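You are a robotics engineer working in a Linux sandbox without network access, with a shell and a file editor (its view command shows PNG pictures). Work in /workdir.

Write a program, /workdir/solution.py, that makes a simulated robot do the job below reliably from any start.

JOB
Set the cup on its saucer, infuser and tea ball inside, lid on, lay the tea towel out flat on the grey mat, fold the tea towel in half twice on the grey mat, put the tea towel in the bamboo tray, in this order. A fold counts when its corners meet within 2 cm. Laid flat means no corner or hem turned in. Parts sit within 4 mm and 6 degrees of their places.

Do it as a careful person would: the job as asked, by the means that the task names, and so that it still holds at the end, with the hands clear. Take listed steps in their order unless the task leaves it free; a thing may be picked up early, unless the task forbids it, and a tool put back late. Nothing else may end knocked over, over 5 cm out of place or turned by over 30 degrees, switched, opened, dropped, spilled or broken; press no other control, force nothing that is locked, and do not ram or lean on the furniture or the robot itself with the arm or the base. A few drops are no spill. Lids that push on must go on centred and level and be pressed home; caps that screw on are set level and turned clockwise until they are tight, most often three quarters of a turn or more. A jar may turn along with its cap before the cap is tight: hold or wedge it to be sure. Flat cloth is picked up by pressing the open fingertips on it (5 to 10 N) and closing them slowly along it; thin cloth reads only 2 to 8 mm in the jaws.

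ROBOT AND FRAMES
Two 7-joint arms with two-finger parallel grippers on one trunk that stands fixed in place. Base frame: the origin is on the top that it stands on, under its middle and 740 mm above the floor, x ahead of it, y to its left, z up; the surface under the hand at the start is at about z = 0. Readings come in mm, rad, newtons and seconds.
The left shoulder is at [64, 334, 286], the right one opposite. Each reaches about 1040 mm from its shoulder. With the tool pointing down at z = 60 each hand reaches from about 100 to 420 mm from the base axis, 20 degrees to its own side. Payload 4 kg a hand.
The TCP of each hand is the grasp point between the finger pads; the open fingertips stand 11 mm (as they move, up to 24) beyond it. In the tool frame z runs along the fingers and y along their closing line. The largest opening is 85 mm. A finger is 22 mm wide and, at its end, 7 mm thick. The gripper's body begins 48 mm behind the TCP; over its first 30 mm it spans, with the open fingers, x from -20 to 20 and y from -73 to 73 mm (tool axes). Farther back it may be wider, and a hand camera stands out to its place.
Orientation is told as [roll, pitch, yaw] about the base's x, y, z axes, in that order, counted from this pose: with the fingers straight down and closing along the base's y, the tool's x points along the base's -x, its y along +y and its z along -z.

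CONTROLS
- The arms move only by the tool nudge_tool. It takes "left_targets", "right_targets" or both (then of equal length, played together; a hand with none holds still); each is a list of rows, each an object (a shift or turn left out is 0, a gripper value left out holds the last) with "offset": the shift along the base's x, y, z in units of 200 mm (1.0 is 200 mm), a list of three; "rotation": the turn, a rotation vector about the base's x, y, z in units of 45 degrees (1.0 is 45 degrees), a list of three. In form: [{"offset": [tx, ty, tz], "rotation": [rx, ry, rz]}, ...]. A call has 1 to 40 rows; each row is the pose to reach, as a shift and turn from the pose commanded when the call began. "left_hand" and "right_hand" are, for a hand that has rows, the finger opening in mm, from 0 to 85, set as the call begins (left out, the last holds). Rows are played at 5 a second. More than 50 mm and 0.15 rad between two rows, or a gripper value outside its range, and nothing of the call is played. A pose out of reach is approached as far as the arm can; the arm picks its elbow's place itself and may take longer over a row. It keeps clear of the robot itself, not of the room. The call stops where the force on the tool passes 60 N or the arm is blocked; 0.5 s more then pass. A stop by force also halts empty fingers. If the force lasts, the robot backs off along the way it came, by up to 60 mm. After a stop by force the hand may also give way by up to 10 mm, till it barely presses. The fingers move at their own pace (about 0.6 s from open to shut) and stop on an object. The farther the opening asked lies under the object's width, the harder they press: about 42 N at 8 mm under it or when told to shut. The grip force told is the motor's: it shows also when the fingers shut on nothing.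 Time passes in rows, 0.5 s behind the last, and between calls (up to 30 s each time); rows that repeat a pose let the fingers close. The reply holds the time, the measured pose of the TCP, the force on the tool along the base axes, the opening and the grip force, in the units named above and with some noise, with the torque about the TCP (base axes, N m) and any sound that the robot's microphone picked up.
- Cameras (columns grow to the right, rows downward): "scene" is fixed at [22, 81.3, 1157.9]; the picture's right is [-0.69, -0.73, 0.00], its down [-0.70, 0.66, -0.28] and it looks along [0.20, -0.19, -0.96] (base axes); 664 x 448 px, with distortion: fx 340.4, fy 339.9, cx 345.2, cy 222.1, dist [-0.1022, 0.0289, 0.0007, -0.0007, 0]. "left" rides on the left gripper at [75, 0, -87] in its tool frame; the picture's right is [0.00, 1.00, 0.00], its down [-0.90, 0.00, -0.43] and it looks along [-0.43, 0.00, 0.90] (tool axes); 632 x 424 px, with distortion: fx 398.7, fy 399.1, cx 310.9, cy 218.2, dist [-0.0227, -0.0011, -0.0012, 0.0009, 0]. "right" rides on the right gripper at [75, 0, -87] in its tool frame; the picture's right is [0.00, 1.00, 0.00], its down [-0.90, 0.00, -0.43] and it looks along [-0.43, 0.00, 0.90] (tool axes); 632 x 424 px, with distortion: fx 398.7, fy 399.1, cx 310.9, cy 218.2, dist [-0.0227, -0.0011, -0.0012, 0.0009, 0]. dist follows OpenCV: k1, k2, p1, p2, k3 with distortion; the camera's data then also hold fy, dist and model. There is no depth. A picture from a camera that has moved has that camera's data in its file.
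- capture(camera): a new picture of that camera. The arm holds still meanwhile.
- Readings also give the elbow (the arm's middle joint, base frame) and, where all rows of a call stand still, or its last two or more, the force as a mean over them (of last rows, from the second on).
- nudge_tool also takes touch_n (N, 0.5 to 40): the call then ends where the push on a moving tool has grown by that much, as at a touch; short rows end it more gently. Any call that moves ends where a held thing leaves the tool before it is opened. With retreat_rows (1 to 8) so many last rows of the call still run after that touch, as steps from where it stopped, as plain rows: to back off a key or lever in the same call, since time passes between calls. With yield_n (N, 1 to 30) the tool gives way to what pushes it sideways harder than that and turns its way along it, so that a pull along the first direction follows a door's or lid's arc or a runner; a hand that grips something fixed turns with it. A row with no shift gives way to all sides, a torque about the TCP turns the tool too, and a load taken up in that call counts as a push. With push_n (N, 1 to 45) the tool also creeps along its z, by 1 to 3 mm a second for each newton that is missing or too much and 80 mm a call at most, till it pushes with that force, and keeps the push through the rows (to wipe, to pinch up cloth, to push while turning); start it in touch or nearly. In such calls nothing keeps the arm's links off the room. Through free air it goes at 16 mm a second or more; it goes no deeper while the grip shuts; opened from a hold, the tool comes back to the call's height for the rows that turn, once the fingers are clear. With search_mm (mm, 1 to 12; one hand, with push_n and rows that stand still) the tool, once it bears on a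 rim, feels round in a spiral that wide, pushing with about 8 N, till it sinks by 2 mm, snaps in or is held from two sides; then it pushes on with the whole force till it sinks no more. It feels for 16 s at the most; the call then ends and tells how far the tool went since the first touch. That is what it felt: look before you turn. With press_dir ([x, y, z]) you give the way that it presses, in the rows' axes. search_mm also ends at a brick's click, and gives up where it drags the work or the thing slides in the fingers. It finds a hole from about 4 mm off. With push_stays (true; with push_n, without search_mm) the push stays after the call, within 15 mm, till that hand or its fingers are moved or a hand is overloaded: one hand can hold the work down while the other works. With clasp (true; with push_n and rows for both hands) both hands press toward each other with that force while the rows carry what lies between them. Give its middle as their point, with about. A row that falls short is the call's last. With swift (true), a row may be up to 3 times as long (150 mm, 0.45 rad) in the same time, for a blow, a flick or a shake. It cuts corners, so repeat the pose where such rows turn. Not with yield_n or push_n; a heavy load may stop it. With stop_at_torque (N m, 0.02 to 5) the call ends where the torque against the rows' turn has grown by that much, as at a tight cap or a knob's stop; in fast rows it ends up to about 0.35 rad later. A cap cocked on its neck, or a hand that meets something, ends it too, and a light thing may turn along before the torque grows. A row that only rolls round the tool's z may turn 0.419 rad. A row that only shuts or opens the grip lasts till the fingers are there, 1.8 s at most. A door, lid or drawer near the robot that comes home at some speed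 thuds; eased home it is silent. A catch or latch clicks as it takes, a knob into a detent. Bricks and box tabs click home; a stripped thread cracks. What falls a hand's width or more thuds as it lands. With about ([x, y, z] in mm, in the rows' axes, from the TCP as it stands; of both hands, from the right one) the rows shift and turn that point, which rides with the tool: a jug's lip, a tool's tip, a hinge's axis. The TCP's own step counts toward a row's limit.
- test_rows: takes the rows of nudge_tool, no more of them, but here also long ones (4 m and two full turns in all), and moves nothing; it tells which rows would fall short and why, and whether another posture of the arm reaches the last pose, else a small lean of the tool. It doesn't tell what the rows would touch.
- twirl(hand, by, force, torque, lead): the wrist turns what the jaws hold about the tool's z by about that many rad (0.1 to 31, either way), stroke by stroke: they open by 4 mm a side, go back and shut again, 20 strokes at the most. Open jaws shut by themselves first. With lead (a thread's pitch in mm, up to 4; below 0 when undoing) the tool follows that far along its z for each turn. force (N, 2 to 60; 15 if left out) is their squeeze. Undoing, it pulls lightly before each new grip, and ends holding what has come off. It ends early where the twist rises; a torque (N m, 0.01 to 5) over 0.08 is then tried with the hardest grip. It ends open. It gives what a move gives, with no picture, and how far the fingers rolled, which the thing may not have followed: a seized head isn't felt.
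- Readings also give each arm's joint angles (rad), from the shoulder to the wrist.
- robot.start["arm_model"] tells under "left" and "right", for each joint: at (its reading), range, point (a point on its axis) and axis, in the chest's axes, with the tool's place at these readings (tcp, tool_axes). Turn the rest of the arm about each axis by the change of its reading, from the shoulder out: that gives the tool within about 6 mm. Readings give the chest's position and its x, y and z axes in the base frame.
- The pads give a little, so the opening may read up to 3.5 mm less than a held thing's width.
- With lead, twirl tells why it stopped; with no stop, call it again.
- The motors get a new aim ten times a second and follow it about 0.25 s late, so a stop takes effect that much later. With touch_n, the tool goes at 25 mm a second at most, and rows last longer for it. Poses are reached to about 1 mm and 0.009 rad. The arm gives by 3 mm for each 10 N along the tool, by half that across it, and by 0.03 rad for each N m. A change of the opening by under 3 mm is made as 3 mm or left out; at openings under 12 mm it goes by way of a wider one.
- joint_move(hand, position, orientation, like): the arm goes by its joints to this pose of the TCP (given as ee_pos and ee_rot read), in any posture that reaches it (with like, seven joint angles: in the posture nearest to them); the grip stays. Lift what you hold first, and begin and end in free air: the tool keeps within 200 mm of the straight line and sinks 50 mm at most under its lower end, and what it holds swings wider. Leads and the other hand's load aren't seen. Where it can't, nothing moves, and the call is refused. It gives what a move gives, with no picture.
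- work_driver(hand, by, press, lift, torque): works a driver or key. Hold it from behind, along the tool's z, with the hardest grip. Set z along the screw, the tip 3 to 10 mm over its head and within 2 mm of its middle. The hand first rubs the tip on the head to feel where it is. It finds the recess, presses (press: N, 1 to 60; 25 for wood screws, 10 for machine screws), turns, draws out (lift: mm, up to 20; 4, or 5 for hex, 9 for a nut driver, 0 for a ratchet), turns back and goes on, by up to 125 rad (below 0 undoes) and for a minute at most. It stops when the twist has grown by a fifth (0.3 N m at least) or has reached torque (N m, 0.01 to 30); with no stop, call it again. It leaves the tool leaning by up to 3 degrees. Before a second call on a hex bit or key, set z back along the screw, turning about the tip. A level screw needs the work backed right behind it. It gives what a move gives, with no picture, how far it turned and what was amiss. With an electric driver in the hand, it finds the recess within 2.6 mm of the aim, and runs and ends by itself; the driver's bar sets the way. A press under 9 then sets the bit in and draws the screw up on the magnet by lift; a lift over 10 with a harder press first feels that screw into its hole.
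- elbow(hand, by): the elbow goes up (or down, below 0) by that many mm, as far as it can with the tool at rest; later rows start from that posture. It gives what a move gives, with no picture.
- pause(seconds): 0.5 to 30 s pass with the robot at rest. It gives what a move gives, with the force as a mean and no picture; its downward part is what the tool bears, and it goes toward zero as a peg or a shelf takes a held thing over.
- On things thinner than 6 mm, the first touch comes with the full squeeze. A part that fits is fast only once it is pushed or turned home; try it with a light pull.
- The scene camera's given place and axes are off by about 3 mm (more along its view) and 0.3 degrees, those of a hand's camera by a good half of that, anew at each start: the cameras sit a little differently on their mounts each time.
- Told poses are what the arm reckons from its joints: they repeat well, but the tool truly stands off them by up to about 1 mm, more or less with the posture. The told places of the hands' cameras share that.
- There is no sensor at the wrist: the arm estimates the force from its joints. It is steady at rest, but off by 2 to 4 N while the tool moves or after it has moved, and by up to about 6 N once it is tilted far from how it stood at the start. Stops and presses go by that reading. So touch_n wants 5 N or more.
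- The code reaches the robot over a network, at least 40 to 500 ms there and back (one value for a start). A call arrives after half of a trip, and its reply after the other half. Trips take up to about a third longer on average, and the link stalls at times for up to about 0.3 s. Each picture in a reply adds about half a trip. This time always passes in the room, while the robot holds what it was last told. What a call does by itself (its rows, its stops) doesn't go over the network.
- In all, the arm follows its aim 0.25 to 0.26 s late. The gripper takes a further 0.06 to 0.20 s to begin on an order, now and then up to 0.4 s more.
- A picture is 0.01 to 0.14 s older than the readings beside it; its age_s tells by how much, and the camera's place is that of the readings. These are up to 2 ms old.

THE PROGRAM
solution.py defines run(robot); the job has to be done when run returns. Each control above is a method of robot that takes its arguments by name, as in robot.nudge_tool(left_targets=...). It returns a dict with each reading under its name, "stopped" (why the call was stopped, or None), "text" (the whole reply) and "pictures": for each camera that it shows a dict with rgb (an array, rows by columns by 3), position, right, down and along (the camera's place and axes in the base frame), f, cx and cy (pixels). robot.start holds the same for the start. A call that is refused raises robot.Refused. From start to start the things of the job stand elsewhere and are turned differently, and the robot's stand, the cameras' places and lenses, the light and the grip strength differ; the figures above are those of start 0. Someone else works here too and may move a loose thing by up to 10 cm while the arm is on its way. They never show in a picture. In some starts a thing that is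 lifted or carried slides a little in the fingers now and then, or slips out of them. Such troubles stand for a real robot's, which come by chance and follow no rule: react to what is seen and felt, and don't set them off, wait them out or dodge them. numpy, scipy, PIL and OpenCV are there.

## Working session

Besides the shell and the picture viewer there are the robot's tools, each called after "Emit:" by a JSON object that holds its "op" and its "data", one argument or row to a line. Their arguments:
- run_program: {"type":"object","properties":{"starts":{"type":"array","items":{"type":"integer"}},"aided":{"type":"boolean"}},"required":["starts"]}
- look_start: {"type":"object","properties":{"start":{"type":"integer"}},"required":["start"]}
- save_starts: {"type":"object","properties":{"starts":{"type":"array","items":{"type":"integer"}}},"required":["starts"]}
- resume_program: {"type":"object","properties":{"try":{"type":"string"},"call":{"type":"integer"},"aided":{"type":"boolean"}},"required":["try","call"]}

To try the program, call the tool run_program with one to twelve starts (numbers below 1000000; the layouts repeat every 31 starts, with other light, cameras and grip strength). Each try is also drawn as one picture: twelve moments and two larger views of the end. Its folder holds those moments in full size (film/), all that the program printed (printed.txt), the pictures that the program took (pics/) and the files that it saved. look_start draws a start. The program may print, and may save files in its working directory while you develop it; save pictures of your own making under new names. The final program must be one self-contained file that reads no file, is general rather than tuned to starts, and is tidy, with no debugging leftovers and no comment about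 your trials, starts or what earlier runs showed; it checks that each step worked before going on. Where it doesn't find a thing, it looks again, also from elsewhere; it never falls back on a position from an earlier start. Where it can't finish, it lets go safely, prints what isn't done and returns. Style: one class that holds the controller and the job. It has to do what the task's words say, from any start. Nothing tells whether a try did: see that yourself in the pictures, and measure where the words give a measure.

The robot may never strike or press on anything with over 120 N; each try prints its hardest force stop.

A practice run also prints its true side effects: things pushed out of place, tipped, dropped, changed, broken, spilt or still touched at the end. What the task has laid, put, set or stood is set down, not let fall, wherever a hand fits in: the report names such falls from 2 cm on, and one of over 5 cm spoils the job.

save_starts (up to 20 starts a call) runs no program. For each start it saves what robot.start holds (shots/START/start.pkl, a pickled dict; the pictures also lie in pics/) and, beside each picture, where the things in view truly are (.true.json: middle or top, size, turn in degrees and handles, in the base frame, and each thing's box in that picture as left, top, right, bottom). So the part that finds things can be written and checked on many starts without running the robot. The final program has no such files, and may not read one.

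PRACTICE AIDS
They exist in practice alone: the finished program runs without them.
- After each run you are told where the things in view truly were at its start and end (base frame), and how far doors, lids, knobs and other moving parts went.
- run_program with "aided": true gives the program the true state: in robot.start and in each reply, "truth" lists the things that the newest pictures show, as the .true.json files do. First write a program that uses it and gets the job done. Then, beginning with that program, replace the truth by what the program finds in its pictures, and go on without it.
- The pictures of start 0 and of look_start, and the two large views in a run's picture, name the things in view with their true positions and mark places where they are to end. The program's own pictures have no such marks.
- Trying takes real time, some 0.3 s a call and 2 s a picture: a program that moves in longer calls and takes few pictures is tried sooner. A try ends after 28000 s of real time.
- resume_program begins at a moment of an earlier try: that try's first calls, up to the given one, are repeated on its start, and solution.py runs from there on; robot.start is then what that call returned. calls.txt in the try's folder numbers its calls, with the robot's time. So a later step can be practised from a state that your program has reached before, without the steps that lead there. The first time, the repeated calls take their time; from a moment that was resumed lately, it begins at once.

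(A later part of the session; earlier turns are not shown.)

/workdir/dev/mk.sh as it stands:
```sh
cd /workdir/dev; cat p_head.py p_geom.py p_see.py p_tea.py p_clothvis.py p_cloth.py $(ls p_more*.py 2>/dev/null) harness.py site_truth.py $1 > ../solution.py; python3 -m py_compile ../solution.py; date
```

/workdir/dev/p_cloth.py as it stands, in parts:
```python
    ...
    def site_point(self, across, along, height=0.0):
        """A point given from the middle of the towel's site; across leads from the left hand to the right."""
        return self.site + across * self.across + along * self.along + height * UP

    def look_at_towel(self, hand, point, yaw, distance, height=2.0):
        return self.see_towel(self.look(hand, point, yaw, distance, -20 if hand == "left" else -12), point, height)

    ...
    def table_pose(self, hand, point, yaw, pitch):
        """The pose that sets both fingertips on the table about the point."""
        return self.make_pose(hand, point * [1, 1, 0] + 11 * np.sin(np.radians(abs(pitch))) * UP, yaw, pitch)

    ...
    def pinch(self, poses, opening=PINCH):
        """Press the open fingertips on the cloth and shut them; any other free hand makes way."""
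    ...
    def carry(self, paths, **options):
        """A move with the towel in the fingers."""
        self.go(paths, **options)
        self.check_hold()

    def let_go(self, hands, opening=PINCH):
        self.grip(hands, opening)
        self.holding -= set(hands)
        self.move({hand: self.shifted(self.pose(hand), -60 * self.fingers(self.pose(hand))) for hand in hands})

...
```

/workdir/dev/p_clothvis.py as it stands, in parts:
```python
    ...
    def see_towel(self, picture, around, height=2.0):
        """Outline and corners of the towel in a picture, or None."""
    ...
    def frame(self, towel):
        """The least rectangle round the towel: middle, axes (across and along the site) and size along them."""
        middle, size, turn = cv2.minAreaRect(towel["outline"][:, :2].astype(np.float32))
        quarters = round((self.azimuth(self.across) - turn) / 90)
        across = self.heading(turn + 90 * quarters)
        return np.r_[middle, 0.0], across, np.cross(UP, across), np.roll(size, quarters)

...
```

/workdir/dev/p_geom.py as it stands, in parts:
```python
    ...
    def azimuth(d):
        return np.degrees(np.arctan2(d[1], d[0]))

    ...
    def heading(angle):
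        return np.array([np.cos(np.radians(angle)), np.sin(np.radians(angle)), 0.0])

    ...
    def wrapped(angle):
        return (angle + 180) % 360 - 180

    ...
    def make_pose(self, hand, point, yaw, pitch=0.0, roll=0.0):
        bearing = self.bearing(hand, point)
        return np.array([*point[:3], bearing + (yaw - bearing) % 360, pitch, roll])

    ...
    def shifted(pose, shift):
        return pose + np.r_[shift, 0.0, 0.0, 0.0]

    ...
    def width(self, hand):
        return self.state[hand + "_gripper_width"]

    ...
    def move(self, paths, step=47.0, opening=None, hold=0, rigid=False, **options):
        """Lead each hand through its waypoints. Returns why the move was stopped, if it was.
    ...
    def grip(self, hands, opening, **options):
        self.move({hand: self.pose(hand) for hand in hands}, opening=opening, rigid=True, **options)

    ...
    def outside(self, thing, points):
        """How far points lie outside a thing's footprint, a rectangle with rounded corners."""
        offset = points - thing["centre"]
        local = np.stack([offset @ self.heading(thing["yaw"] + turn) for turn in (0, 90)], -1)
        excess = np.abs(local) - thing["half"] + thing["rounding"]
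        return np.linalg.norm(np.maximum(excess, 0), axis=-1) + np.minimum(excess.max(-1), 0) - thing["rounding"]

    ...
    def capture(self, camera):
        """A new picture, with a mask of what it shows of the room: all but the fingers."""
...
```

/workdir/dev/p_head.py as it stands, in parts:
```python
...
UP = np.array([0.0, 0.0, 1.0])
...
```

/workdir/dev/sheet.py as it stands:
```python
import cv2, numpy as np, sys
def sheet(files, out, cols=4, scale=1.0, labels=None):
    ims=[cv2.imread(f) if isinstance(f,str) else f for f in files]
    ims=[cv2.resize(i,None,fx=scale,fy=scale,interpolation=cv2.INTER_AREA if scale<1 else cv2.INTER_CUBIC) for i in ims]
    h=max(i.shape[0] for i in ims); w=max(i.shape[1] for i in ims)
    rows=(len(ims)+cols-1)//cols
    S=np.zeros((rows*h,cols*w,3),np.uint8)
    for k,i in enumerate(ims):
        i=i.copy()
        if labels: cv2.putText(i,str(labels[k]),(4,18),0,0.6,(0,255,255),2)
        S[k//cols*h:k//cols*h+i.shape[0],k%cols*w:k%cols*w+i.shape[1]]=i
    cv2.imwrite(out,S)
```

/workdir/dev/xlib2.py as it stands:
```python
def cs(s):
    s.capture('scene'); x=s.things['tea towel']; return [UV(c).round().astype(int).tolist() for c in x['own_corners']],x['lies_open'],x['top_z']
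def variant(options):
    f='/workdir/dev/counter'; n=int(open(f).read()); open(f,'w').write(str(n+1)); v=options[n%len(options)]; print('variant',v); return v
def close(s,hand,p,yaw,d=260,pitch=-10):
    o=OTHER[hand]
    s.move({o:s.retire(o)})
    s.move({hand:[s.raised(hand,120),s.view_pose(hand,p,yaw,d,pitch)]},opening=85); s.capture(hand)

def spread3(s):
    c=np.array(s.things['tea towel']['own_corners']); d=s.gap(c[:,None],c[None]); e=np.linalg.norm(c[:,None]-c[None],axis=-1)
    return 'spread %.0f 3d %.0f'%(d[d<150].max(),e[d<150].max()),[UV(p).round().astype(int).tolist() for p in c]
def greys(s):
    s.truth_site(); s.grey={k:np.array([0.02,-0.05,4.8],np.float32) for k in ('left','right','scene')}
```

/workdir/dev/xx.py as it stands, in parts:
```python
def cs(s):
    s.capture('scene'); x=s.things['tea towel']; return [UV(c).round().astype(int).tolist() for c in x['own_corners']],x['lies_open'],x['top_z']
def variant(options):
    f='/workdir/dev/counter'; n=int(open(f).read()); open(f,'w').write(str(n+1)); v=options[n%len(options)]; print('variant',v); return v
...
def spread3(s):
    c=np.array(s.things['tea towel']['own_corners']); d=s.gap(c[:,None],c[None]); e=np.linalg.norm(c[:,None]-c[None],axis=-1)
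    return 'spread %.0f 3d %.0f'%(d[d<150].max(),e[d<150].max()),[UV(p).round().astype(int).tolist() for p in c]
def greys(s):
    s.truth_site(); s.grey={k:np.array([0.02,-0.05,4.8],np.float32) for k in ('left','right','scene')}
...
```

```bash
cd /workdir/dev; python3 show4.py 078,079 4 right; cat show4.py show6.py; cat ../runs/078_start1/log.txt
```

```text
import glob,sys
from sheet import sheet
n=int(sys.argv[2]); cam=sys.argv[3]
fs=[f for r in sys.argv[1].split(',') for f in sorted(glob.glob(f'../runs/{r}*/pics/*{cam}.png'))[-n:]]
sheet(fs,'o.png',n,float(sys.argv[4]) if len(sys.argv)>4 else 0.6,[f[8:12]+f.split('/')[-1][:-4] for f in fs])
import glob,sys
from sheet import sheet
fs=[f for f in sorted(glob.glob(f'../runs/{sys.argv[1]}*/pics/*.png')) if 'scene' not in f][-int(sys.argv[2]):]
sheet(fs,'o.png',int(sys.argv[3]),float(sys.argv[4]),[f.split('/')[-1][:-4] for f in fs])
site [396.4 128.4   0. ]
#1 cap right [[363, 121, 1], [366, 121, 6], [354, 124, 10], [359, 122, 3]] 0.27 15.0
   seen 1 whole True area 0.246 [([375, 299], 0.5)]
#2 t=262.6  R[504.8 196.3 151. ] tw205 [0. 0.] w44.5 F[ 0  0 -1] E[458. -68. 644.]
#3 t=264.2  R[504.3 197.7  11.6] tw205 [ 0. -0.] w44.5 F[ 0 -1  0] E[499.  -2. 587.]
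#4 t=266.2  R[504.7 197.3   1.3] tw205 [-0.  0.] w44.8 F[-1  0  2] E[501.   4. 584.] stopped in row 5 (right hand): the force on the tool changed by as much as was asked; the 
#5 t=268.0  R[504.5 198.3   3.1] tw205 [-1. -0.] w10.4 F[-2  0  8] E[501.   2. 584.]
#6 cap scene [[373, 123, 1], [378, 124, 6], [365, 127, 10], [368, 125, 3]] 0.25 19.0
#7 cap right [[373, 123, 1], [378, 124, 6], [365, 127, 10], [368, 125, 3]] 0.25 19.0
#8 t=271.8  R[617.6 201.3  43.1] tw220 [0. 0.] w9.9 F[ 0  1 -1] E[545. -35. 569.]
#9 cap scene [[490, 120, 1], [503, 117, 4], [482, 122, 6], [486, 121, 2]] 0.24 58.0
#10 cap right [[490, 120, 1], [503, 117, 4], [482, 122, 6], [486, 121, 2]] 0.24 58.0
#11 t=276.1  R[757.8 200.5  12. ] tw230 [-0.  0.] w9.9 F[ 0  1 -1] E[607. -35. 492.]
#12 cap scene [[618, 122, 6], [634, 117, 11], [616, 122, 15], [617, 122, 7]] 0.26 28.0
#13 cap right [[618, 122, 6], [634, 117, 11], [616, 122, 15], [616, 121, 7]] 0.26 28.0
#14 t=279.2  R[758.1 200.2  12. ] tw230 [-0.  0.] w25.9 F[ 0  0 -2] E[608. -35. 493.]
#15 t=280.4  R[758.1 200.8  72.2] tw230 [-0.  0.] w25.9 F[ 0 -1 -3] E[595. -47. 518.]
#16 t=281.7  L[145.  463.6 240.1] tw180 [-0.  0.] w85.1 F[0 1 0] R[757.9 199.8 159.7] tw230 [-0.  0.] w25.9 F[ 0  0 -1] E[574. -52. 548.]
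#17 t=283.1  L[144.9 463.6 240. ] tw180 [-0.  0.] w85.1 F[0 1 1] R[689.  213.3 240.4] tw224 [-12.   0.] w85.1 F[ 1  1 -1] E[ 524. -120.  618.]
#18 cap right [[618, 122, 6], [634, 117, 10], [615, 122, 15], [616, 121, 7]] 0.26 26.0
   seen 2 whole True area 0.235 [([762, 110], 0.37), ([632, 299], 0.71)]
real 100
```

View /workdir/dev/o.png

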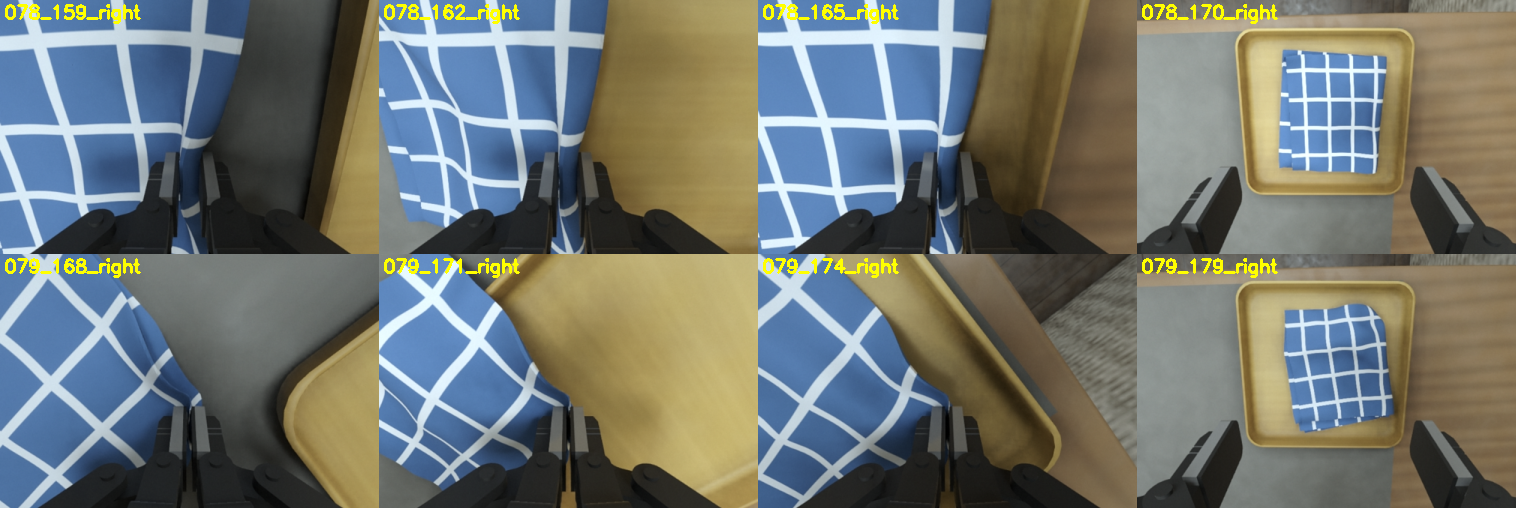

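```bash
cd /workdir/dev; cat > x8.py <<'EOF'
def tow(s, stack, inside=7, W=32, z=48, end=70, lengthwise=False, off=0, spread=False, push=8):
    middle, across, along, size = s.frame(stack)
    back = stack["outline"][np.abs((stack["outline"] - middle) @ along-off) < 20]
    spine = middle + ((back - middle) @ across).max() * across+off*along
    yaw=s.azimuth(across)+(180 if lengthwise else 270)
    pose = s.table_pose("right", spine - inside*across, yaw,0)
    s.pinch({"right": pose}, W); print('w',s.width('right'),cs(s)); s.capture('right')
    way = s.heading(s.azimuth(s.across) + (s.tray["yaw"] - s.azimuth(s.across) + 45) % 90 - 45)
    def course(*places):
        return [s.make_pose("right", s.tray["centre"] + ahead * way + off*along+height * UP, yaw+s.wrapped(s.azimuth(way)-s.azimuth(across))) for ahead, height in places]
    s.carry({"right": course((-140, z), (-70, z))}, step=15); print(cs(s)); s.capture('right')
    s.carry({"right": course((-10, 25), (end, 12))}, step=15); print(cs(s)); s.capture('right')
    if spread:
        s.move({'right':s.shifted(s.pose('right'),-15*UP)},step=4,touch_n=5,rigid=True); s.grip(['right'],W,hold=2,push_n=5)
    s.let_go(["right"], W if spread else 26)
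    t = s.look_at_towel("right", s.tray["centre"], s.azimuth(way) - 90, 370, 14)
    print(spread3(s),s.frame(t)[3],s.things['tea towel']['top_z'],s.outside(s.tray,t['outline']).max())
def experiment(s):
    greys(s)
    t=s.see_towel(s.capture('right'),s.site_point(40,70),10)
    tow(s,t,**variant([dict(inside=7,W=46,lengthwise=True,spread=True),dict(inside=17,W=52),dict(inside=12,W=60,lengthwise=True,spread=True,off=-15)]))
EOF
cat xlib2.py x8.py > xx.py; bash mk.sh xx.py; echo 0 > counter
```

```text
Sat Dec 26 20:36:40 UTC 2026
```

Emit:
{"op": "resume_program", "data": {
  "try": "077_start1",
  "call": 115,
  "aided": true
}}

```text
start 1: the program ran to its end; ended at 290 s after 20 calls; force stops 0; side effects: none; picture: runs/080_start1/film.png
truly, at the start (base frame, mm): wooden saucer middle [117.0, -133.0, 8.0], turned -60.0 degrees; tall tea cup middle [160.0, 39.0, 39.0], turned 42.0 degrees; tea infuser middle [99.0, 108.0, 29.0], turned 42.0 degrees; tea ball middle [170.0, 171.0, 16.0], turned 42.0 degrees; tea cup lid middle [231.0, 103.0, 19.0], turned 42.0 degrees; tea towel middle [531.0, -667.0, 18.0], its own corners [[549.0, -780.0, 1.0], [497.0, -696.0, 3.0], [507.0, -511.0, 1.0], [498.0, -713.0, 6.0]], 20% lying open; grey mat top [300.0, -223.0, 0.0], turned 135.0 degrees; towel basket top [629.0, -344.0, 4.0], turned 134.0 degrees; bamboo tray middle [629.0, -344.0, 14.0], turned 134.0 degrees
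truly, at the end (base frame, mm): wooden saucer middle [117.0, -133.0, 8.0], turned -60.0 degrees; tall tea cup middle [160.0, 39.0, 39.0], turned 42.0 degrees; tea infuser middle [99.0, 108.0, 29.0], turned 42.0 degrees; tea ball middle [170.0, 171.0, 16.0], turned 42.0 degrees; tea cup lid middle [231.0, 103.0, 19.0], turned 42.0 degrees; tea towel middle [619.0, -344.0, 12.0], its own corners [[528.0, -379.0, 5.0], [521.0, -381.0, 12.0], [512.0, -375.0, 11.0], [521.0, -385.0, 5.0]], 23% lying open; grey mat top [300.0, -223.0, 0.0], turned 135.0 degrees; towel basket top [629.0, -344.0, 4.0], turned 134.0 degrees; bamboo tray middle [629.0, -344.0, 14.0], turned 134.0 degrees; black tray middle [164.0, 103.0, 7.0], turned 132.0 degrees
variant {'inside': 7, 'W': 46, 'lengthwise': True, 'spread': True}
w 4.0 ([[377, 121, 1], [384, 120, 4], [368, 123, 6], [372, 122, 2]], 0.23, 26.0)
([[503, 121, 1], [515, 118, 6], [493, 117, 2], [498, 119, 2]], 0.17, 64.0)
([[641, 109, 10], [646, 101, 13], [632, 96, 15], [644, 97, 8]], 0.21, 39.0)
('spread 16 3d 18', [[641, 105, 5], [638, 99, 12], [627, 97, 11], [641, 96, 5]]) [146.6 179.2] 38.0 -17.88739427161518
```

Emit:
{"op": "resume_program", "data": {
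  "try": "077_start1",
  "call": 115,
  "aided": true
}}

```text
start 1: the program ran to its end; ended at 282 s after 18 calls; force stops 0; side effects: none; picture: runs/081_start1/film.png
truly, at the start (base frame, mm): wooden saucer middle [117.0, -133.0, 8.0], turned -60.0 degrees; tall tea cup middle [160.0, 39.0, 39.0], turned 42.0 degrees; tea infuser middle [99.0, 108.0, 29.0], turned 42.0 degrees; tea ball middle [170.0, 171.0, 16.0], turned 42.0 degrees; tea cup lid middle [231.0, 103.0, 19.0], turned 42.0 degrees; tea towel middle [531.0, -667.0, 18.0], its own corners [[549.0, -780.0, 1.0], [497.0, -696.0, 3.0], [507.0, -511.0, 1.0], [498.0, -713.0, 6.0]], 20% lying open; grey mat top [300.0, -223.0, 0.0], turned 135.0 degrees; towel basket top [629.0, -344.0, 4.0], turned 134.0 degrees; bamboo tray middle [629.0, -344.0, 14.0], turned 134.0 degrees
truly, at the end (base frame, mm): wooden saucer middle [117.0, -133.0, 8.0], turned -60.0 degrees; tall tea cup middle [160.0, 39.0, 39.0], turned 42.0 degrees; tea infuser middle [99.0, 108.0, 29.0], turned 42.0 degrees; tea ball middle [170.0, 171.0, 16.0], turned 42.0 degrees; tea cup lid middle [231.0, 103.0, 19.0], turned 42.0 degrees; tea towel middle [637.0, -361.0, 8.0], its own corners [[521.0, -368.0, 8.0], [540.0, -378.0, 11.0], [532.0, -370.0, 15.0], [524.0, -371.0, 10.0]], 26% lying open; grey mat top [300.0, -223.0, 0.0], turned 135.0 degrees; towel basket top [629.0, -344.0, 4.0], turned 134.0 degrees; bamboo tray middle [629.0, -344.0, 14.0], turned 134.0 degrees; black tray middle [164.0, 103.0, 7.0], turned 132.0 degrees
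variant {'inside': 17, 'W': 52}
w 3.5 ([[378, 123, 2], [388, 124, 6], [375, 127, 11], [373, 124, 3]], 0.23, 39.0)
([[505, 107, 1], [522, 113, 10], [508, 114, 10], [504, 108, 5]], 0.22, 79.0)
([[629, 109, 8], [650, 115, 11], [639, 115, 15], [633, 108, 10]], 0.25, 46.0)
('spread 21 3d 22', [[629, 108, 8], [649, 115, 11], [638, 115, 15], [633, 108, 10]]) [148.5 178.2] 29.0 -27.94918698653231
```

Emit:
{"op": "resume_program", "data": {
  "try": "077_start1",
  "call": 115,
  "aided": true
}}

```text
start 1: the program ran to its end; ended at 290 s after 20 calls; force stops 0; side effects: none; picture: runs/082_start1/film.png
truly, at the start (base frame, mm): wooden saucer middle [117.0, -133.0, 8.0], turned -60.0 degrees; tall tea cup middle [160.0, 39.0, 39.0], turned 42.0 degrees; tea infuser middle [99.0, 108.0, 29.0], turned 42.0 degrees; tea ball middle [170.0, 171.0, 16.0], turned 42.0 degrees; tea cup lid middle [231.0, 103.0, 19.0], turned 42.0 degrees; tea towel middle [531.0, -667.0, 18.0], its own corners [[549.0, -780.0, 1.0], [497.0, -696.0, 3.0], [507.0, -511.0, 1.0], [498.0, -713.0, 6.0]], 20% lying open; grey mat top [300.0, -223.0, 0.0], turned 135.0 degrees; towel basket top [629.0, -344.0, 4.0], turned 134.0 degrees; bamboo tray middle [629.0, -344.0, 14.0], turned 134.0 degrees
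truly, at the end (base frame, mm): wooden saucer middle [117.0, -133.0, 8.0], turned -60.0 degrees; tall tea cup middle [160.0, 39.0, 39.0], turned 42.0 degrees; tea infuser middle [99.0, 108.0, 29.0], turned 42.0 degrees; tea ball middle [170.0, 171.0, 16.0], turned 42.0 degrees; tea cup lid middle [231.0, 103.0, 19.0], turned 42.0 degrees; tea towel middle [617.0, -359.0, 12.0], its own corners [[518.0, -374.0, 5.0], [520.0, -382.0, 9.0], [511.0, -373.0, 12.0], [511.0, -371.0, 7.0]], 23% lying open; grey mat top [300.0, -223.0, 0.0], turned 135.0 degrees; towel basket top [658.0, -375.0, 4.0], turned 136.0 degrees; bamboo tray middle [658.0, -375.0, 14.0], turned 136.0 degrees; black tray middle [164.0, 103.0, 7.0], turned 132.0 degrees
variant {'inside': 12, 'W': 60, 'lengthwise': True, 'spread': True, 'off': -15}
w 6.7 ([[376, 120, 1], [379, 120, 4], [366, 122, 7], [371, 121, 2]], 0.22, 28.0)
([[507, 107, 1], [511, 107, 3], [498, 106, 8], [502, 106, 2]], 0.17, 65.0)
([[636, 103, 5], [648, 100, 9], [632, 99, 9], [630, 100, 7]], 0.2, 35.0)
('spread 14 3d 14', [[631, 102, 5], [638, 98, 9], [625, 98, 12], [624, 99, 7]]) [154.6 164.7] 33.0 -18.89077373988384
```

```bash
cd /workdir/dev; python3 show4.py 080,081,082 4 right
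```

```text
(no output)
```

View /workdir/dev/o.png

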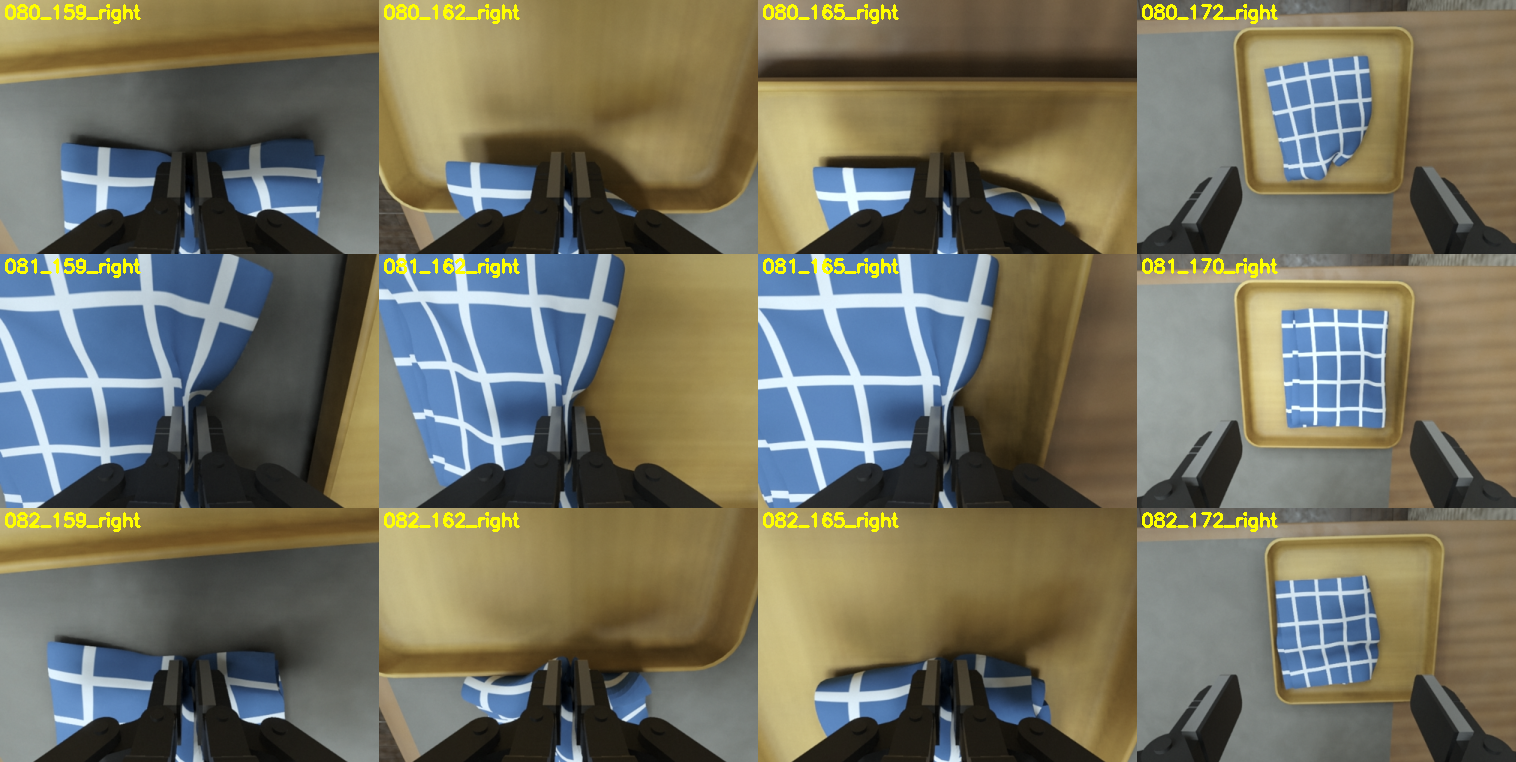

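```bash
cd /workdir/dev; cat y3.py t_bias.py t_bias2.py ed.py mk.sh brief.py; ls ../runs | sed 's/_start.*//' | uniq -c | tail -30 | tr '\n' ' '
```

```text
N={'saucer':'wooden saucer','cup':'tall tea cup','infuser':'tea infuser','ball':'tea ball','lid':'tea cup lid'}
def see_part(s,picture,name,near,reach,loose=False):
    r=TeaService.see_part(s,picture,name,near,reach,loose); x=s.things.get(N[name])
    log('   see',name,reach,'at',r[0],'tilt %.1f match %.2f'%r[1:],'err',x and r[0]-np.r_[x['centre'][:2],x['centre'][2]-PARTS[name]['height']/2],x and x['tilt'])
    return r
Dev.see_part=see_part
def note(s,t): log('!! trouble',t); print('retry:',t)
Dev.note=note
traced('find_parts','pick_up','set_down','put_back','sits_right','line_up')
def experiment(s):
    s.survey_table(); s.find_parts()
    for n in ('cup','infuser','ball','lid'): s.add_part(n)
    s.go({'left':s.retire('left')}); print('DONE')
import re,glob,sys,numpy as np
np.set_printoptions(precision=1,suppress=True)
D={}
num=lambda s:np.array([float(x) for x in s.split()])
for f in sorted(glob.glob(f'../runs/{sys.argv[1]}_start*/log.txt')):
    L=open(f).read().split('\n'); st=f.split('start')[1].split('/')[0]
    for i,l in enumerate(L):
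        for key in ('line_up','sits_right'):
          if l.startswith('>> '+key):
            n=l.split()[-1]; S=[x for x in L[i+1:i+8] if x.startswith('   see')][:2]
            if len(S)<2: continue
            E=[num(re.search(r'err \[(.*?)\]',x).group(1)) for x in S]
            M=[float(re.search(r'match (\S+)',x).group(1)) for x in S]
            T=[float(re.search(r'tilt (\S+)',x).group(1)) for x in S]
            if key=='line_up' and not L[i-1].startswith('#') or key=='line_up' and '>> set_down' not in L[i-2]: continue
            D.setdefault((key,n),[]).append((st,E[0],E[1],M,T[1]))
for k,v in D.items():
    d=np.array([b-a for _,a,b,_,_ in v])
    print(k,'base',np.mean([a for _,a,*_ in v],0),'diff(held-base) mean',d.mean(0),'sd',d.std(0),'match min',np.min([m for *_,m,_ in v],0).round(2).tolist())
    print('    dx',d[:,0]); print('    dy',d[:,1]); print('    dz',d[:,2])
import re,glob,sys,numpy as np
np.set_printoptions(precision=1,suppress=True,linewidth=200)
num=lambda s:np.array([float(x) for x in s.split()])
D={}
for f in sorted(glob.glob(f'../runs/{sys.argv[1]}_start*/log.txt')):
    L=open(f).read().split('\n'); st=f.split('start')[1].split('/')[0]; out=[]; s0=None
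    for i,l in enumerate(L):
        if l.startswith('>> sits_right'):
            n=l.split()[-1]; S=[x for x in L[i+1:i+8] if x.startswith('   see')][:2]
            T=[num(re.search(r'at \[(.*?)\]',x).group(1))-num(re.search(r'err \[(.*?)\]',x).group(1)) for x in S]
            if s0 is None: s0=T[0]
            out.append(f"{n} {(T[1]-T[0])[:2]} z{T[1][2]:.1f} t{S[1].split()[-1]} s{(T[0]-s0)[:2]}"); D.setdefault(n,[]).append((T[1]-T[0])[:2])
    print(st,' | '.join(out))
for n,v in D.items(): print(n,np.mean(v,0),np.std(v,0))
import re
class F:
    def __init__(f,n): f.n=n; f.s=open(n).read()
    def __enter__(f): return f
    def __exit__(f,t,*a):
        if t is None: open(f.n,'w').write(f.s)
    def rep(f,a,b):
        assert f.s.count(a)==1,(f.s.count(a),a); f.s=f.s.replace(a,b)
    def method(f,name,new):
        m=re.search(r'(    @staticmethod\n)?    def '+name+r'\(.*?(?=\n    def |\n    @|\n    # ---|\Z)',f.s,re.S); assert m,name
        f.s=f.s[:m.start()]+new.lstrip('\n')+f.s[m.end()+(0 if new else 1):]
cd /workdir/dev; cat p_head.py p_geom.py p_see.py p_tea.py p_clothvis.py p_cloth.py $(ls p_more*.py 2>/dev/null) harness.py site_truth.py $1 > ../solution.py; python3 -m py_compile ../solution.py; date
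import sys,glob,re
for d in sorted(glob.glob(f'/workdir/runs/{sys.argv[1]}*'),key=lambda d:int(d.split('start')[-1])):
    out=[]
    for l in open(d+'/log.txt'):
        l=l.rstrip()
        m=re.match(r'#(\d+) cap (left|right) \[\[.*\]\] ([\d.]+)',l)
        if m: out.append(f'#{m[1]}:{float(m[3])*100:.0f}')
        elif l.startswith('>> '):
            w=l.split(); k={'drag_by_corner':'DRAG','lay_by_diagonal':'diag','smooth_out':'smooth','fold_lengthwise':'FOLD1','fold_crosswise':'FOLD2','put_in_tray':'TRAY','search_towel':'search'}.get(w[1])
            if w[1]=='lay_by_hem': k=('S' if float(w[2])<300 else 'L')+w[2][:3]
            if w[1]=='variant': k='('+w[2]+')'
            if w[1]=='lay_for_next_corner': k=('D' if float(w[2])>360 else 'L')+w[2][:3]
            if k: out.append(k)
        elif l.startswith('!!'): out.append(l.replace('trouble ','')[:60])
        elif 'FELL SHORT' in l: out.append('SHORT!')
        elif 'leant' in l or 'passed' in l or 'blocked' in l: out.append('HIT!'+l.split()[0])
        elif 'FLAT? True' in l: out.append('OK')
        elif 'TRUE fold' in l: out.append('spread='+l.split()[4])
        elif l.startswith(('real','DONE','Traceback')): out.append(l[:12])
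    print(d.split('start')[-1]+':',' '.join(out))
      1 053       1 054      12 055      12 056      12 057       1 058       1 059       1 060       1 061       1 062       1 063       1 064      12 065      12 066       1 067       1 068       1 069       1 070       1 071       1 072       1 073       1 074       1 075       1 076       1 077       1 078       1 079       1 080       1 081       1 082 
```

```bash
cd /workdir/dev; python3 t_bias.py 066; python3 t_bias2.py 066; python3 t_bias2.py 065 | tail -4; sed -n 1,200p ../runs/066_start93/log.txt | cut -c1-170 | head -90
```

```text
('line_up', 'cup') base [ 1.1 -0.5  0.5] diff(held-base) mean [-0.5  0.4 -0.2] sd [0.5 0.5 0.4] match min [0.33, 0.2]
    dx [-0.2 -0.7 -0.9 -1.1 -0.7 -0.6 -0.7  0.5 -1.2  0.  -0.3 -0.5]
    dy [ 0.4  0.3  0.  -0.4  0.4 -0.1  0.6  0.1  1.3  0.9 -0.2  1. ]
    dz [ 0.1 -0.9  0.4 -0.5  0.2 -0.3 -0.2 -0.8  0.   0.  -0.6 -0.3]
('sits_right', 'cup') base [ 0.4 -0.2  0. ] diff(held-base) mean [-0.6  0.2  0.3] sd [0.5 0.3 0.7] match min [0.3, 0.52]
    dx [-1.2 -0.1  0.2 -0.7 -1.  -0.6 -1.1  0.6 -1.1 -0.4 -0.4 -0.8]
    dy [ 0.6  0.3 -0.2  0.   0.3  0.5  0.   0.1  0.4 -0.2  0.1  0.9]
    dz [-0.7  0.1  1.8  0.8 -0.3 -0.3 -0.4  1.  -0.1  0.9  0.6  0.5]
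('line_up', 'infuser') base [ 0.6 -0.2  0.5] diff(held-base) mean [-1.   0.3 -0.7] sd [0.8 0.5 0.7] match min [0.22, 0.24]
    dx [-0.4 -1.4 -0.8 -1.   0.6 -2.5 -0.4 -0.7 -0.6 -2.4 -1.4 -1.4 -0.8]
    dy [-0.5 -0.3  0.5 -0.2  0.3  0.7  0.4  0.5  1.1  1.  -0.5  0.8  0.6]
    dz [ 0.8 -0.6 -0.3 -0.6 -1.2 -1.3 -0.6 -1.6  0.4 -1.2 -1.6 -0.1 -1.2]
('sits_right', 'infuser') base [ 0.4 -0.2  0.2] diff(held-base) mean [ 0.5 -0.1  2.2] sd [0.6 0.4 1.7] match min [0.31, 0.37]
    dx [-0.6  1.   0.2  0.5 -0.2  1.6  0.3  1.1 -0.1  0.6  0.9  0.1]
    dy [-0.3  0.1 -0.5 -0.7 -0.7  0.1 -0.3  0.3 -0.2  0.1  0.2  0.8]
    dz [-2.3  5.1  2.6  1.7  1.3  2.1  1.7  1.5  3.1  2.8  3.8  3.5]
('line_up', 'ball') base [ 0.2 -0.  -0.2] diff(held-base) mean [-1.2  0.1 -0.7] sd [0.7 0.5 0.9] match min [0.22, 0.24]
    dx [-1.6 -2.1 -1.2 -2.  -0.6 -1.4 -1.3 -1.7  0.5 -0.5 -1.3 -0.6]
    dy [-1.   0.   0.4  0.2  0.5 -0.3 -0.3  0.2  0.2  0.6  0.4  0.9]
    dz [ 0.6 -2.4 -0.6 -0.6 -0.1  0.2 -0.9 -1.6  0.5 -0.4 -0.8 -1.7]
('sits_right', 'ball') base [ 0.4 -0.1  0.1] diff(held-base) mean [-0.6 -0.2 -3.3] sd [0.5 0.4 3.1] match min [0.3, 0.43]
    dx [-1.6 -0.2 -0.8 -0.9 -0.3  0.3 -0.4 -0.7 -1.2 -0.1 -0.3 -1. ]
    dy [-0.8  0.2  0.6 -0.7 -0.8 -0.6  0.1  0.  -0.2 -0.1  0.3  0.1]
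    dz [-2.4 -3.4 -6.  -3.6 -1.4 -2.2  4.9 -8.7 -3.4 -2.5 -4.5 -5.9]
('line_up', 'lid') base [ 1.1 -0.2  1.6] diff(held-base) mean [-0.6 -0.1 -1. ] sd [0.6 0.5 1.2] match min [0.13, 0.21]
    dx [-0.7 -0.7 -1.3  0.3  0.  -0.9 -1.4 -1.3 -0.6  0.1 -1.2  0.1]
    dy [ 0.1 -0.6  0.2 -0.4  0.5 -0.9 -0.3 -0.1  0.6  0.6 -0.2 -0.7]
    dz [-0.3 -0.7 -1.4  0.6 -1.1 -3.3 -3.4 -0.3 -1.2 -0.3 -0.9 -0.2]
('sits_right', 'lid') base [ 0.3 -0.2  0.3] diff(held-base) mean [ 0.4 -0.2  2.8] sd [0.4 0.4 1. ] match min [0.3, 0.74]
    dx [ 0.7  0.7  0.7  0.1  0.  -0.1  0.1  0.5  0.1  1.4  0.5  0.6]
    dy [ 0.3  0.2 -0.6 -0.6  0.  -0.7 -0.7 -0.3  0.   0.   0.   0.4]
    dz [2.4 1.8 5.4 2.7 2.3 1.9 2.8 1.7 2.4 3.8 3.4 3.6]
101 cup [ 1. -1.] z5.0 t0 s[0. 0.] | infuser [ 1. -1.] z36.5 t0 s[0. 0.] | ball [5. 7.] z42.0 t62 s[0. 0.] | lid [ 1. -1.] z79.0 t0 s[0. 0.]
109 cup [1. 0.] z5.0 t0 s[0. 0.] | infuser [ 2. -1.] z36.5 t0 s[0. 0.] | ball [ 3. -5.] z42.0 t0 s[0. 0.] | lid [ 2. -1.] z79.0 t0 s[0. 0.]
110 cup [ 1. -1.] z5.0 t0 s[0. 0.] | infuser [ 2. -1.] z36.5 t0 s[0. 0.] | ball [-4.  3.] z42.0 t47 s[0. 0.] | lid [ 3. -2.] z79.0 t0 s[0. 0.]
114 cup [1. 0.] z5.0 t0 s[0. 0.] | infuser [1. 0.] z36.5 t0 s[0. 0.] | ball [5. 0.] z42.0 t47 s[0. 0.] | lid [3. 1.] z79.0 t0 s[0. 0.]
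117 cup [1. 0.] z5.0 t0 s[0. 0.] | infuser [2. 0.] z36.5 t0 s[0. 0.] | ball [-3. -7.] z42.0 t73 s[0. 0.] | lid [ 3. -1.] z79.0 t0 s[0. 0.]
123 cup [ 0. -1.] z5.0 t0 s[0. 0.] | infuser [ 1. -1.] z36.5 t0 s[1. 0.] | ball [0. 8.] z43.0 t71 s[1. 0.] | lid [ 4. -1.] z79.0 t0 s[1. 0.]
18 cup [1. 1.] z5.0 t0 s[0. 0.] | infuser [0. 1.] z36.5 t0 s[0. 0.] | ball [4. 8.] z42.0 t68 s[0. 0.] | lid [2. 1.] z79.0 t0 s[0. 0.]
23 cup [ 0. -1.] z5.0 t0 s[0. 0.] | infuser [ 0. -2.] z36.5 t0 s[0. 0.] | ball [ 2. -4.] z42.0 t0 s[0. 0.] | lid [ 1. -1.] z79.0 t0 s[0. 0.]
24 cup [ 1. -1.] z5.0 t0 s[0. 0.] | infuser [ 1. -1.] z36.5 t0 s[ 0. -1.] | ball [3. 2.] z42.0 t0 s[ 0. -1.] | lid [ 1. -2.] z79.0 t0 s[ 0. -1.]
30 cup [ 1. -1.] z5.0 t0 s[0. 0.] | infuser [ 1. -1.] z36.5 t0 s[ 2. -1.] | ball [5. 6.] z42.0 t75 s[ 2. -1.] | lid [ 1. -1.] z79.0 t0 s[ 2. -1.]
93 cup [0. 0.] z5.0 t0 s[0. 0.] | infuser [ 3. -1.] z36.5 t0 s[3. 0.] | ball [ 2. -5.] z42.0 t0 s[3. 0.] | lid [ 4. -1.] z79.0 t0 s[3. 0.]
96 cup [ 1. -1.] z5.0 t0 s[0. 0.] | infuser [ 2. -2.] z36.5 t0 s[0. 0.] | ball [-8. -4.] z43.0 t45 s[0. 0.] | lid [ 2. -2.] z79.0 t0 s[0. 0.]
cup [ 0.8 -0.5] [0.4 0.6]
infuser [ 1.3 -0.8] [0.8 0.8]
ball [1.2 0.8] [4.  5.4]
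lid [ 2.2 -0.9] [1.1 1. ]
26 
28 
30 
7 
#1 t=4.7  L[372.6 105.6 440.1] tw197 [-20.   0.] w85.0 F[2 0 1] R[725.2 -32.2 300. ] tw180 [0. 0.] w85.0 F[-1  0  0] E[421. -97. 670.]
#2 cap left [[960, -62, 1], [827, -110, 5], [667, -12, 1], [846, 23, 1]] 0.25 50.0
#3 t=8.2  L[145.6 463.1 240.4] tw180 [-0. -0.] w85.0 F[1 0 1] R[716.3 108.8 398. ] tw191 [-12.  -0.] w85.0 F[-1  1  0] E[395. -91. 677.]
#4 cap right [[960, -62, 1], [827, -110, 5], [667, -12, 1], [846, 23, 1]] 0.25 50.0
#5 t=10.9  L[ 97.7 130.2 329.7] tw237 [-12.   0.] w85.0 F[0 0 1] R[724.8 -32.2 299.8] tw180 [0. 0.] w85.0 F[0 1 0] E[420. -95. 669.]
#6 cap left [[960, -62, 1], [827, -110, 5], [667, -12, 1], [846, 23, 1]] 0.25 50.0
>> find_parts
#7 t=16.3  L[134.1 126.  308.7] tw235 [-12.  -0.] w85.0 F[ 1 -1  1] R[724.6 -31.7 299.9] tw180 [ 0. -0.] w85.0 F[-1  2  0] E[420. -95. 669.]
#8 cap left [[960, -62, 1], [827, -110, 5], [667, -12, 1], [846, 23, 1]] 0.25 50.0
   see saucer 270 at [ 121.7 -124.7   -0.6] tilt 0.0 match 0.60 err [ 2.7  0.3 -1.1] 0
   see cup 270 at [202.1   7.8   8.6] tilt 0.0 match 0.57 err [ 4.1 -0.2  4.6] 0
   see infuser 270 at [132.6  74.4  -3.8] tilt 0.0 match 0.57 err [ 0.6  2.4 -8.3] 0
   see ball 270 at [201.8 137.8  11.8] tilt 0.0 match 0.81 err [ 3.8 -2.2  7.8] 0
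   see lid 270 at [266.9  75.4  10.3] tilt 0.0 match 0.96 err [ 2.9 -0.6  6.3] 0
>> pick_up cup
#9 t=22.8  L[135.2 148.5 104.4] tw231 [10.  0.] w80.5 F[ 0 -1  0]
#10 cap left [[960, -62, 1], [827, -110, 5], [667, -12, 1], [846, 23, 1]] 0.25 50.0
   see cup 30 at [201.5   9.    4.9] tilt 0.0 match 0.48 err [3.5 1.  0.9] 0
#11 t=23.9  L[135.6 148.6  88.8] tw231 [10. -0.] w80.5 F[1 0 2]
#12 t=26.4  L[135.6 148.4  41.7] tw231 [10. -0.] w80.5 F[0 0 2]
#13 t=28.3  L[135.4 148.5  42.1] tw231 [10. -0.] w60.9 F[ 1 -1  2]
>> set_down cup
#14 t=31.4  L[174.3  -2.6  78.9] tw247 [10. -0.] w60.9 F[2 0 1]
>> line_up cup
#15 cap left [[960, -62, 1], [827, -110, 5], [667, -12, 1], [846, 23, 1]] 0.25 50.0
   see saucer 25 at [ 121.4 -124.3    1.2] tilt 0.0 match 0.49 err [2.4 0.7 0.7] 0
   see cup 10 at [ 122.1 -123.5   41.1] tilt 0.3 match 0.21 err [2.1 0.5 0.1] 0
#16 t=32.8  L[175.   -2.5  60.8] tw247 [10.  0.] w60.9 F[ 0 -1  0]
#17 t=34.8  L[174.3  -3.5  43.1] tw248 [10. -0.] w60.9 F[1 0 2] stopped in row 6 (left hand): the force on the tool changed by as much as was asked; the c
#18 t=36.0  L[174.3  -3.5  43.1] tw248 [10. -0.] w78.0 F[1 0 2]
#19 t=37.0  L[174.6  -3.3  88.4] tw248 [10. -0.] w78.0 F[1 0 1]
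>> sits_right cup
#20 t=38.1  L[171.4   2.3 160. ] tw247 [10. -0.] w78.0 F[ 0 -1  2] R[724.6 -31.6 300.9] tw180 [ 0. -0.] w85.0 F[-1  0 -1] E[420. -95. 669.]
#21 t=39.5  L[165.   -7.7 182.6] tw249 [-12.  -0.] w84.7 F[ 2 -1  0] R[724.3 -31.6 299.7] tw180 [ 0. -0.] w85.0 F[-1  0 -1] E[420. -95. 669.]
#22 cap left [[960, -62, 1], [827, -110, 5], [667, -12, 1], [846, 23, 1]] 0.25 50.0
   see saucer 110 at [ 121.  -124.5    0.4] tilt 0.0 match 0.33 err [ 2.   0.5 -0.1] 0
   see cup 12 at [ 120.6 -124.4    5.5] tilt 0.0 match 0.56 err [1.6 0.6 0.5] 0
<< sits_right True
>> pick_up infuser
#23 t=42.4  L[ 43.3 147.3  82.4] tw239 [10.  0.] w78.0 F[1 0 1]
#24 cap left [[960, -62, 1], [827, -110, 5], [667, -12, 1], [846, 23, 1]] 0.25 50.0
   see infuser 30 at [133.8  72.7   3.2] tilt 0.0 match 0.48 err [ 1.8  0.7 -1.3] 0
#25 t=43.5  L[ 44.2 146.5  68. ] tw239 [10.  0.] w78.0 F[ 1 -1  2]
#26 t=45.2  L[ 43.4 145.6  41. ] tw239 [10.  0.] w78.0 F[ 0 -1  1]
#27 t=47.1  L[ 42.9 145.7  40.9] tw239 [10. -0.] w58.8 F[ 0 -2  2]
>> set_down infuser
#28 t=50.3  L[173.6  -3.  136.9] tw248 [10. -0.] w58.8 F[0 0 0]
>> line_up infuser
#29 cap left [[960, -62, 1], [827, -110, 5], [667, -12, 1], [846, 23, 1]] 0.25 50.0
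   see cup 25 at [ 121.7 -124.     6.2] tilt 0.0 match 0.26 err [2.7 1.  1.2] 0
   see infuser 10 at [ 120.3 -123.5  100.1] tilt -0.2 match 0.27 err [ 1.3  0.5 -0.4] 0
#30 t=51.8  L[174.7  -2.2 120.8] tw247 [10.  0.] w58.8 F[ 1 -1  1]
#31 t=54.2  L[174.4  -2.7  94.1] tw247 [10.  0.] w58.8 F[-1  0  1] stopped in row 9 (left hand): the force on the tool changed by as much as was asked; the c
#32 t=55.8  L[173.9  -3.  139. ] tw248 [10.  0.] w58.8 F[ 1 -1  1]
>> line_up infuser
#33 cap left [[960, -62, 1], [827, -110, 5], [667, -12, 1], [846, 23, 1]] 0.25 50.0
   see cup 25 at [ 126.  -124.7    5.3] tilt 0.0 match 0.26 err [2.  0.3 0.3] 0
   see infuser 10 at [ 125.5 -124.8  100.3] tilt 8.7 match 0.26 err [ 2.5  0.2 -2.2] 10
#34 t=57.5  L[180.    0.7 121.8] tw247 [19. -0.] w58.8 F[ 0 -1  1]
#35 t=59.4  L[180.1   0.5 104.4] tw247 [19.  0.] w58.8 F[1 0 2] stopped in row 7 (left hand): the force on the tool changed by as much as was asked; the c
#36 t=60.8  L[179.7   1.1 140.7] tw247 [19.  0.] w58.8 F[1 0 1]
>> line_up infuser
#37 cap left [[960, -62, 1], [827, -110, 5], [667, -12, 1], [846, 23, 1]] 0.25 50.0
   see cup 25 at [ 126.6 -124.6    6.1] tilt 0.0 match 0.23 err [3.6 0.4 1.1] 0
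   see infuser 10 at [ 131.5 -126.2  102.8] tilt 5.4 match 0.28 err [ 1.5  0.8 -1.7] 6
#38 t=62.2  L[179.1  -0.6 121.3] tw247 [24.  0.] w58.8 F[ 1 -1  1]
#39 t=64.0  L[179.3  -0.8 106.2] tw247 [24.  0.] w58.8 F[ 1 -2  2] stopped in row 6 (left hand): the force on the tool changed by as much as was asked; the c
#40 t=65.4  L[178.9   0.3 140.3] tw247 [24.  0.] w58.8 F[ 0 -1  0]
>> line_up infuser
#41 cap left [[960, -62, 1], [827, -110, 5], [667, -12, 1], [846, 23, 1]] 0.25 50.0
   see cup 25 at [ 127.  -124.     5.7] tilt 0.0 match 0.22 err [3.  1.  0.7] 0
   see infuser 10 at [ 127.3 -124.9  102. ] tilt 0.6 match 0.30 err [ 0.3  1.1 -1.5] 1
#42 t=66.8  L[178.2   1.7 120.2] tw247 [25. -0.] w58.8 F[ 2 -1  1]
#43 t=68.8  L[179.1   1.5 104.5] tw247 [24.  0.] w58.8 F[1 0 1] stopped in row 7 (left hand): the force on the tool changed by as much as was asked; the c
#44 t=70.3  L[178.6   2.3 140.4] tw247 [24.  0.] w58.8 F[1 0 0]
>> line_up infuser
#45 cap left [[960, -62, 1], [827, -110, 5], [667, -12, 1], [846, 23, 1]] 0.25 50.0
   see cup 25 at [ 126.4 -124.     4.7] tilt 0.0 match 0.20 err [ 2.4  1.  -0.3] 0
   see infuser 10 at [ 133.5 -124.8  102.9] tilt 7.4 match 0.26 err [ 2.5  0.2 -1.6] 9
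#46 t=71.8  L[175.7  -2.  118.4] tw247 [32. -0.] w58.8 F[ 2 -1  0]
#47 t=73.5  L[177.   -1.8 105.7] tw247 [32. -0.] w58.8 F[ 0 -1  1] stopped in row 6 (left hand): the force on the tool changed by as much as was asked; the c
#48 t=74.9  L[175.9  -1.7 139.5] tw247 [32.  0.] w58.8 F[1 0 0]
>> line_up infuser
#49 cap left [[960, -62, 1], [827, -110, 5], [667, -12, 1], [846, 23, 1]] 0.25 50.0
   see cup 25 at [ 126.3 -124.1    4.6] tilt 0.0 match 0.20 err [ 2.3  0.9 -0.4] 0
   see infuser 10 at [ 126.1 -124.8  101.4] tilt 2.4 match 0.28 err [ 1.1  1.2 -1.1] 2
#50 t=76.4  L[178.8   0.1 119.2] tw246 [34.  0.] w58.8 F[-1  0  1]
#51 t=77.9  L[179.3   0.2 111.2] tw247 [34.  0.] w58.8 F[ 0 -1  2] stopped in row 4 (left hand): the force on the tool changed by as much as was asked; the c
#52 t=79.1  L[178.6   0.5 139.2] tw247 [34.  0.] w58.8 F[1 0 1]
>> line_up infuser
```

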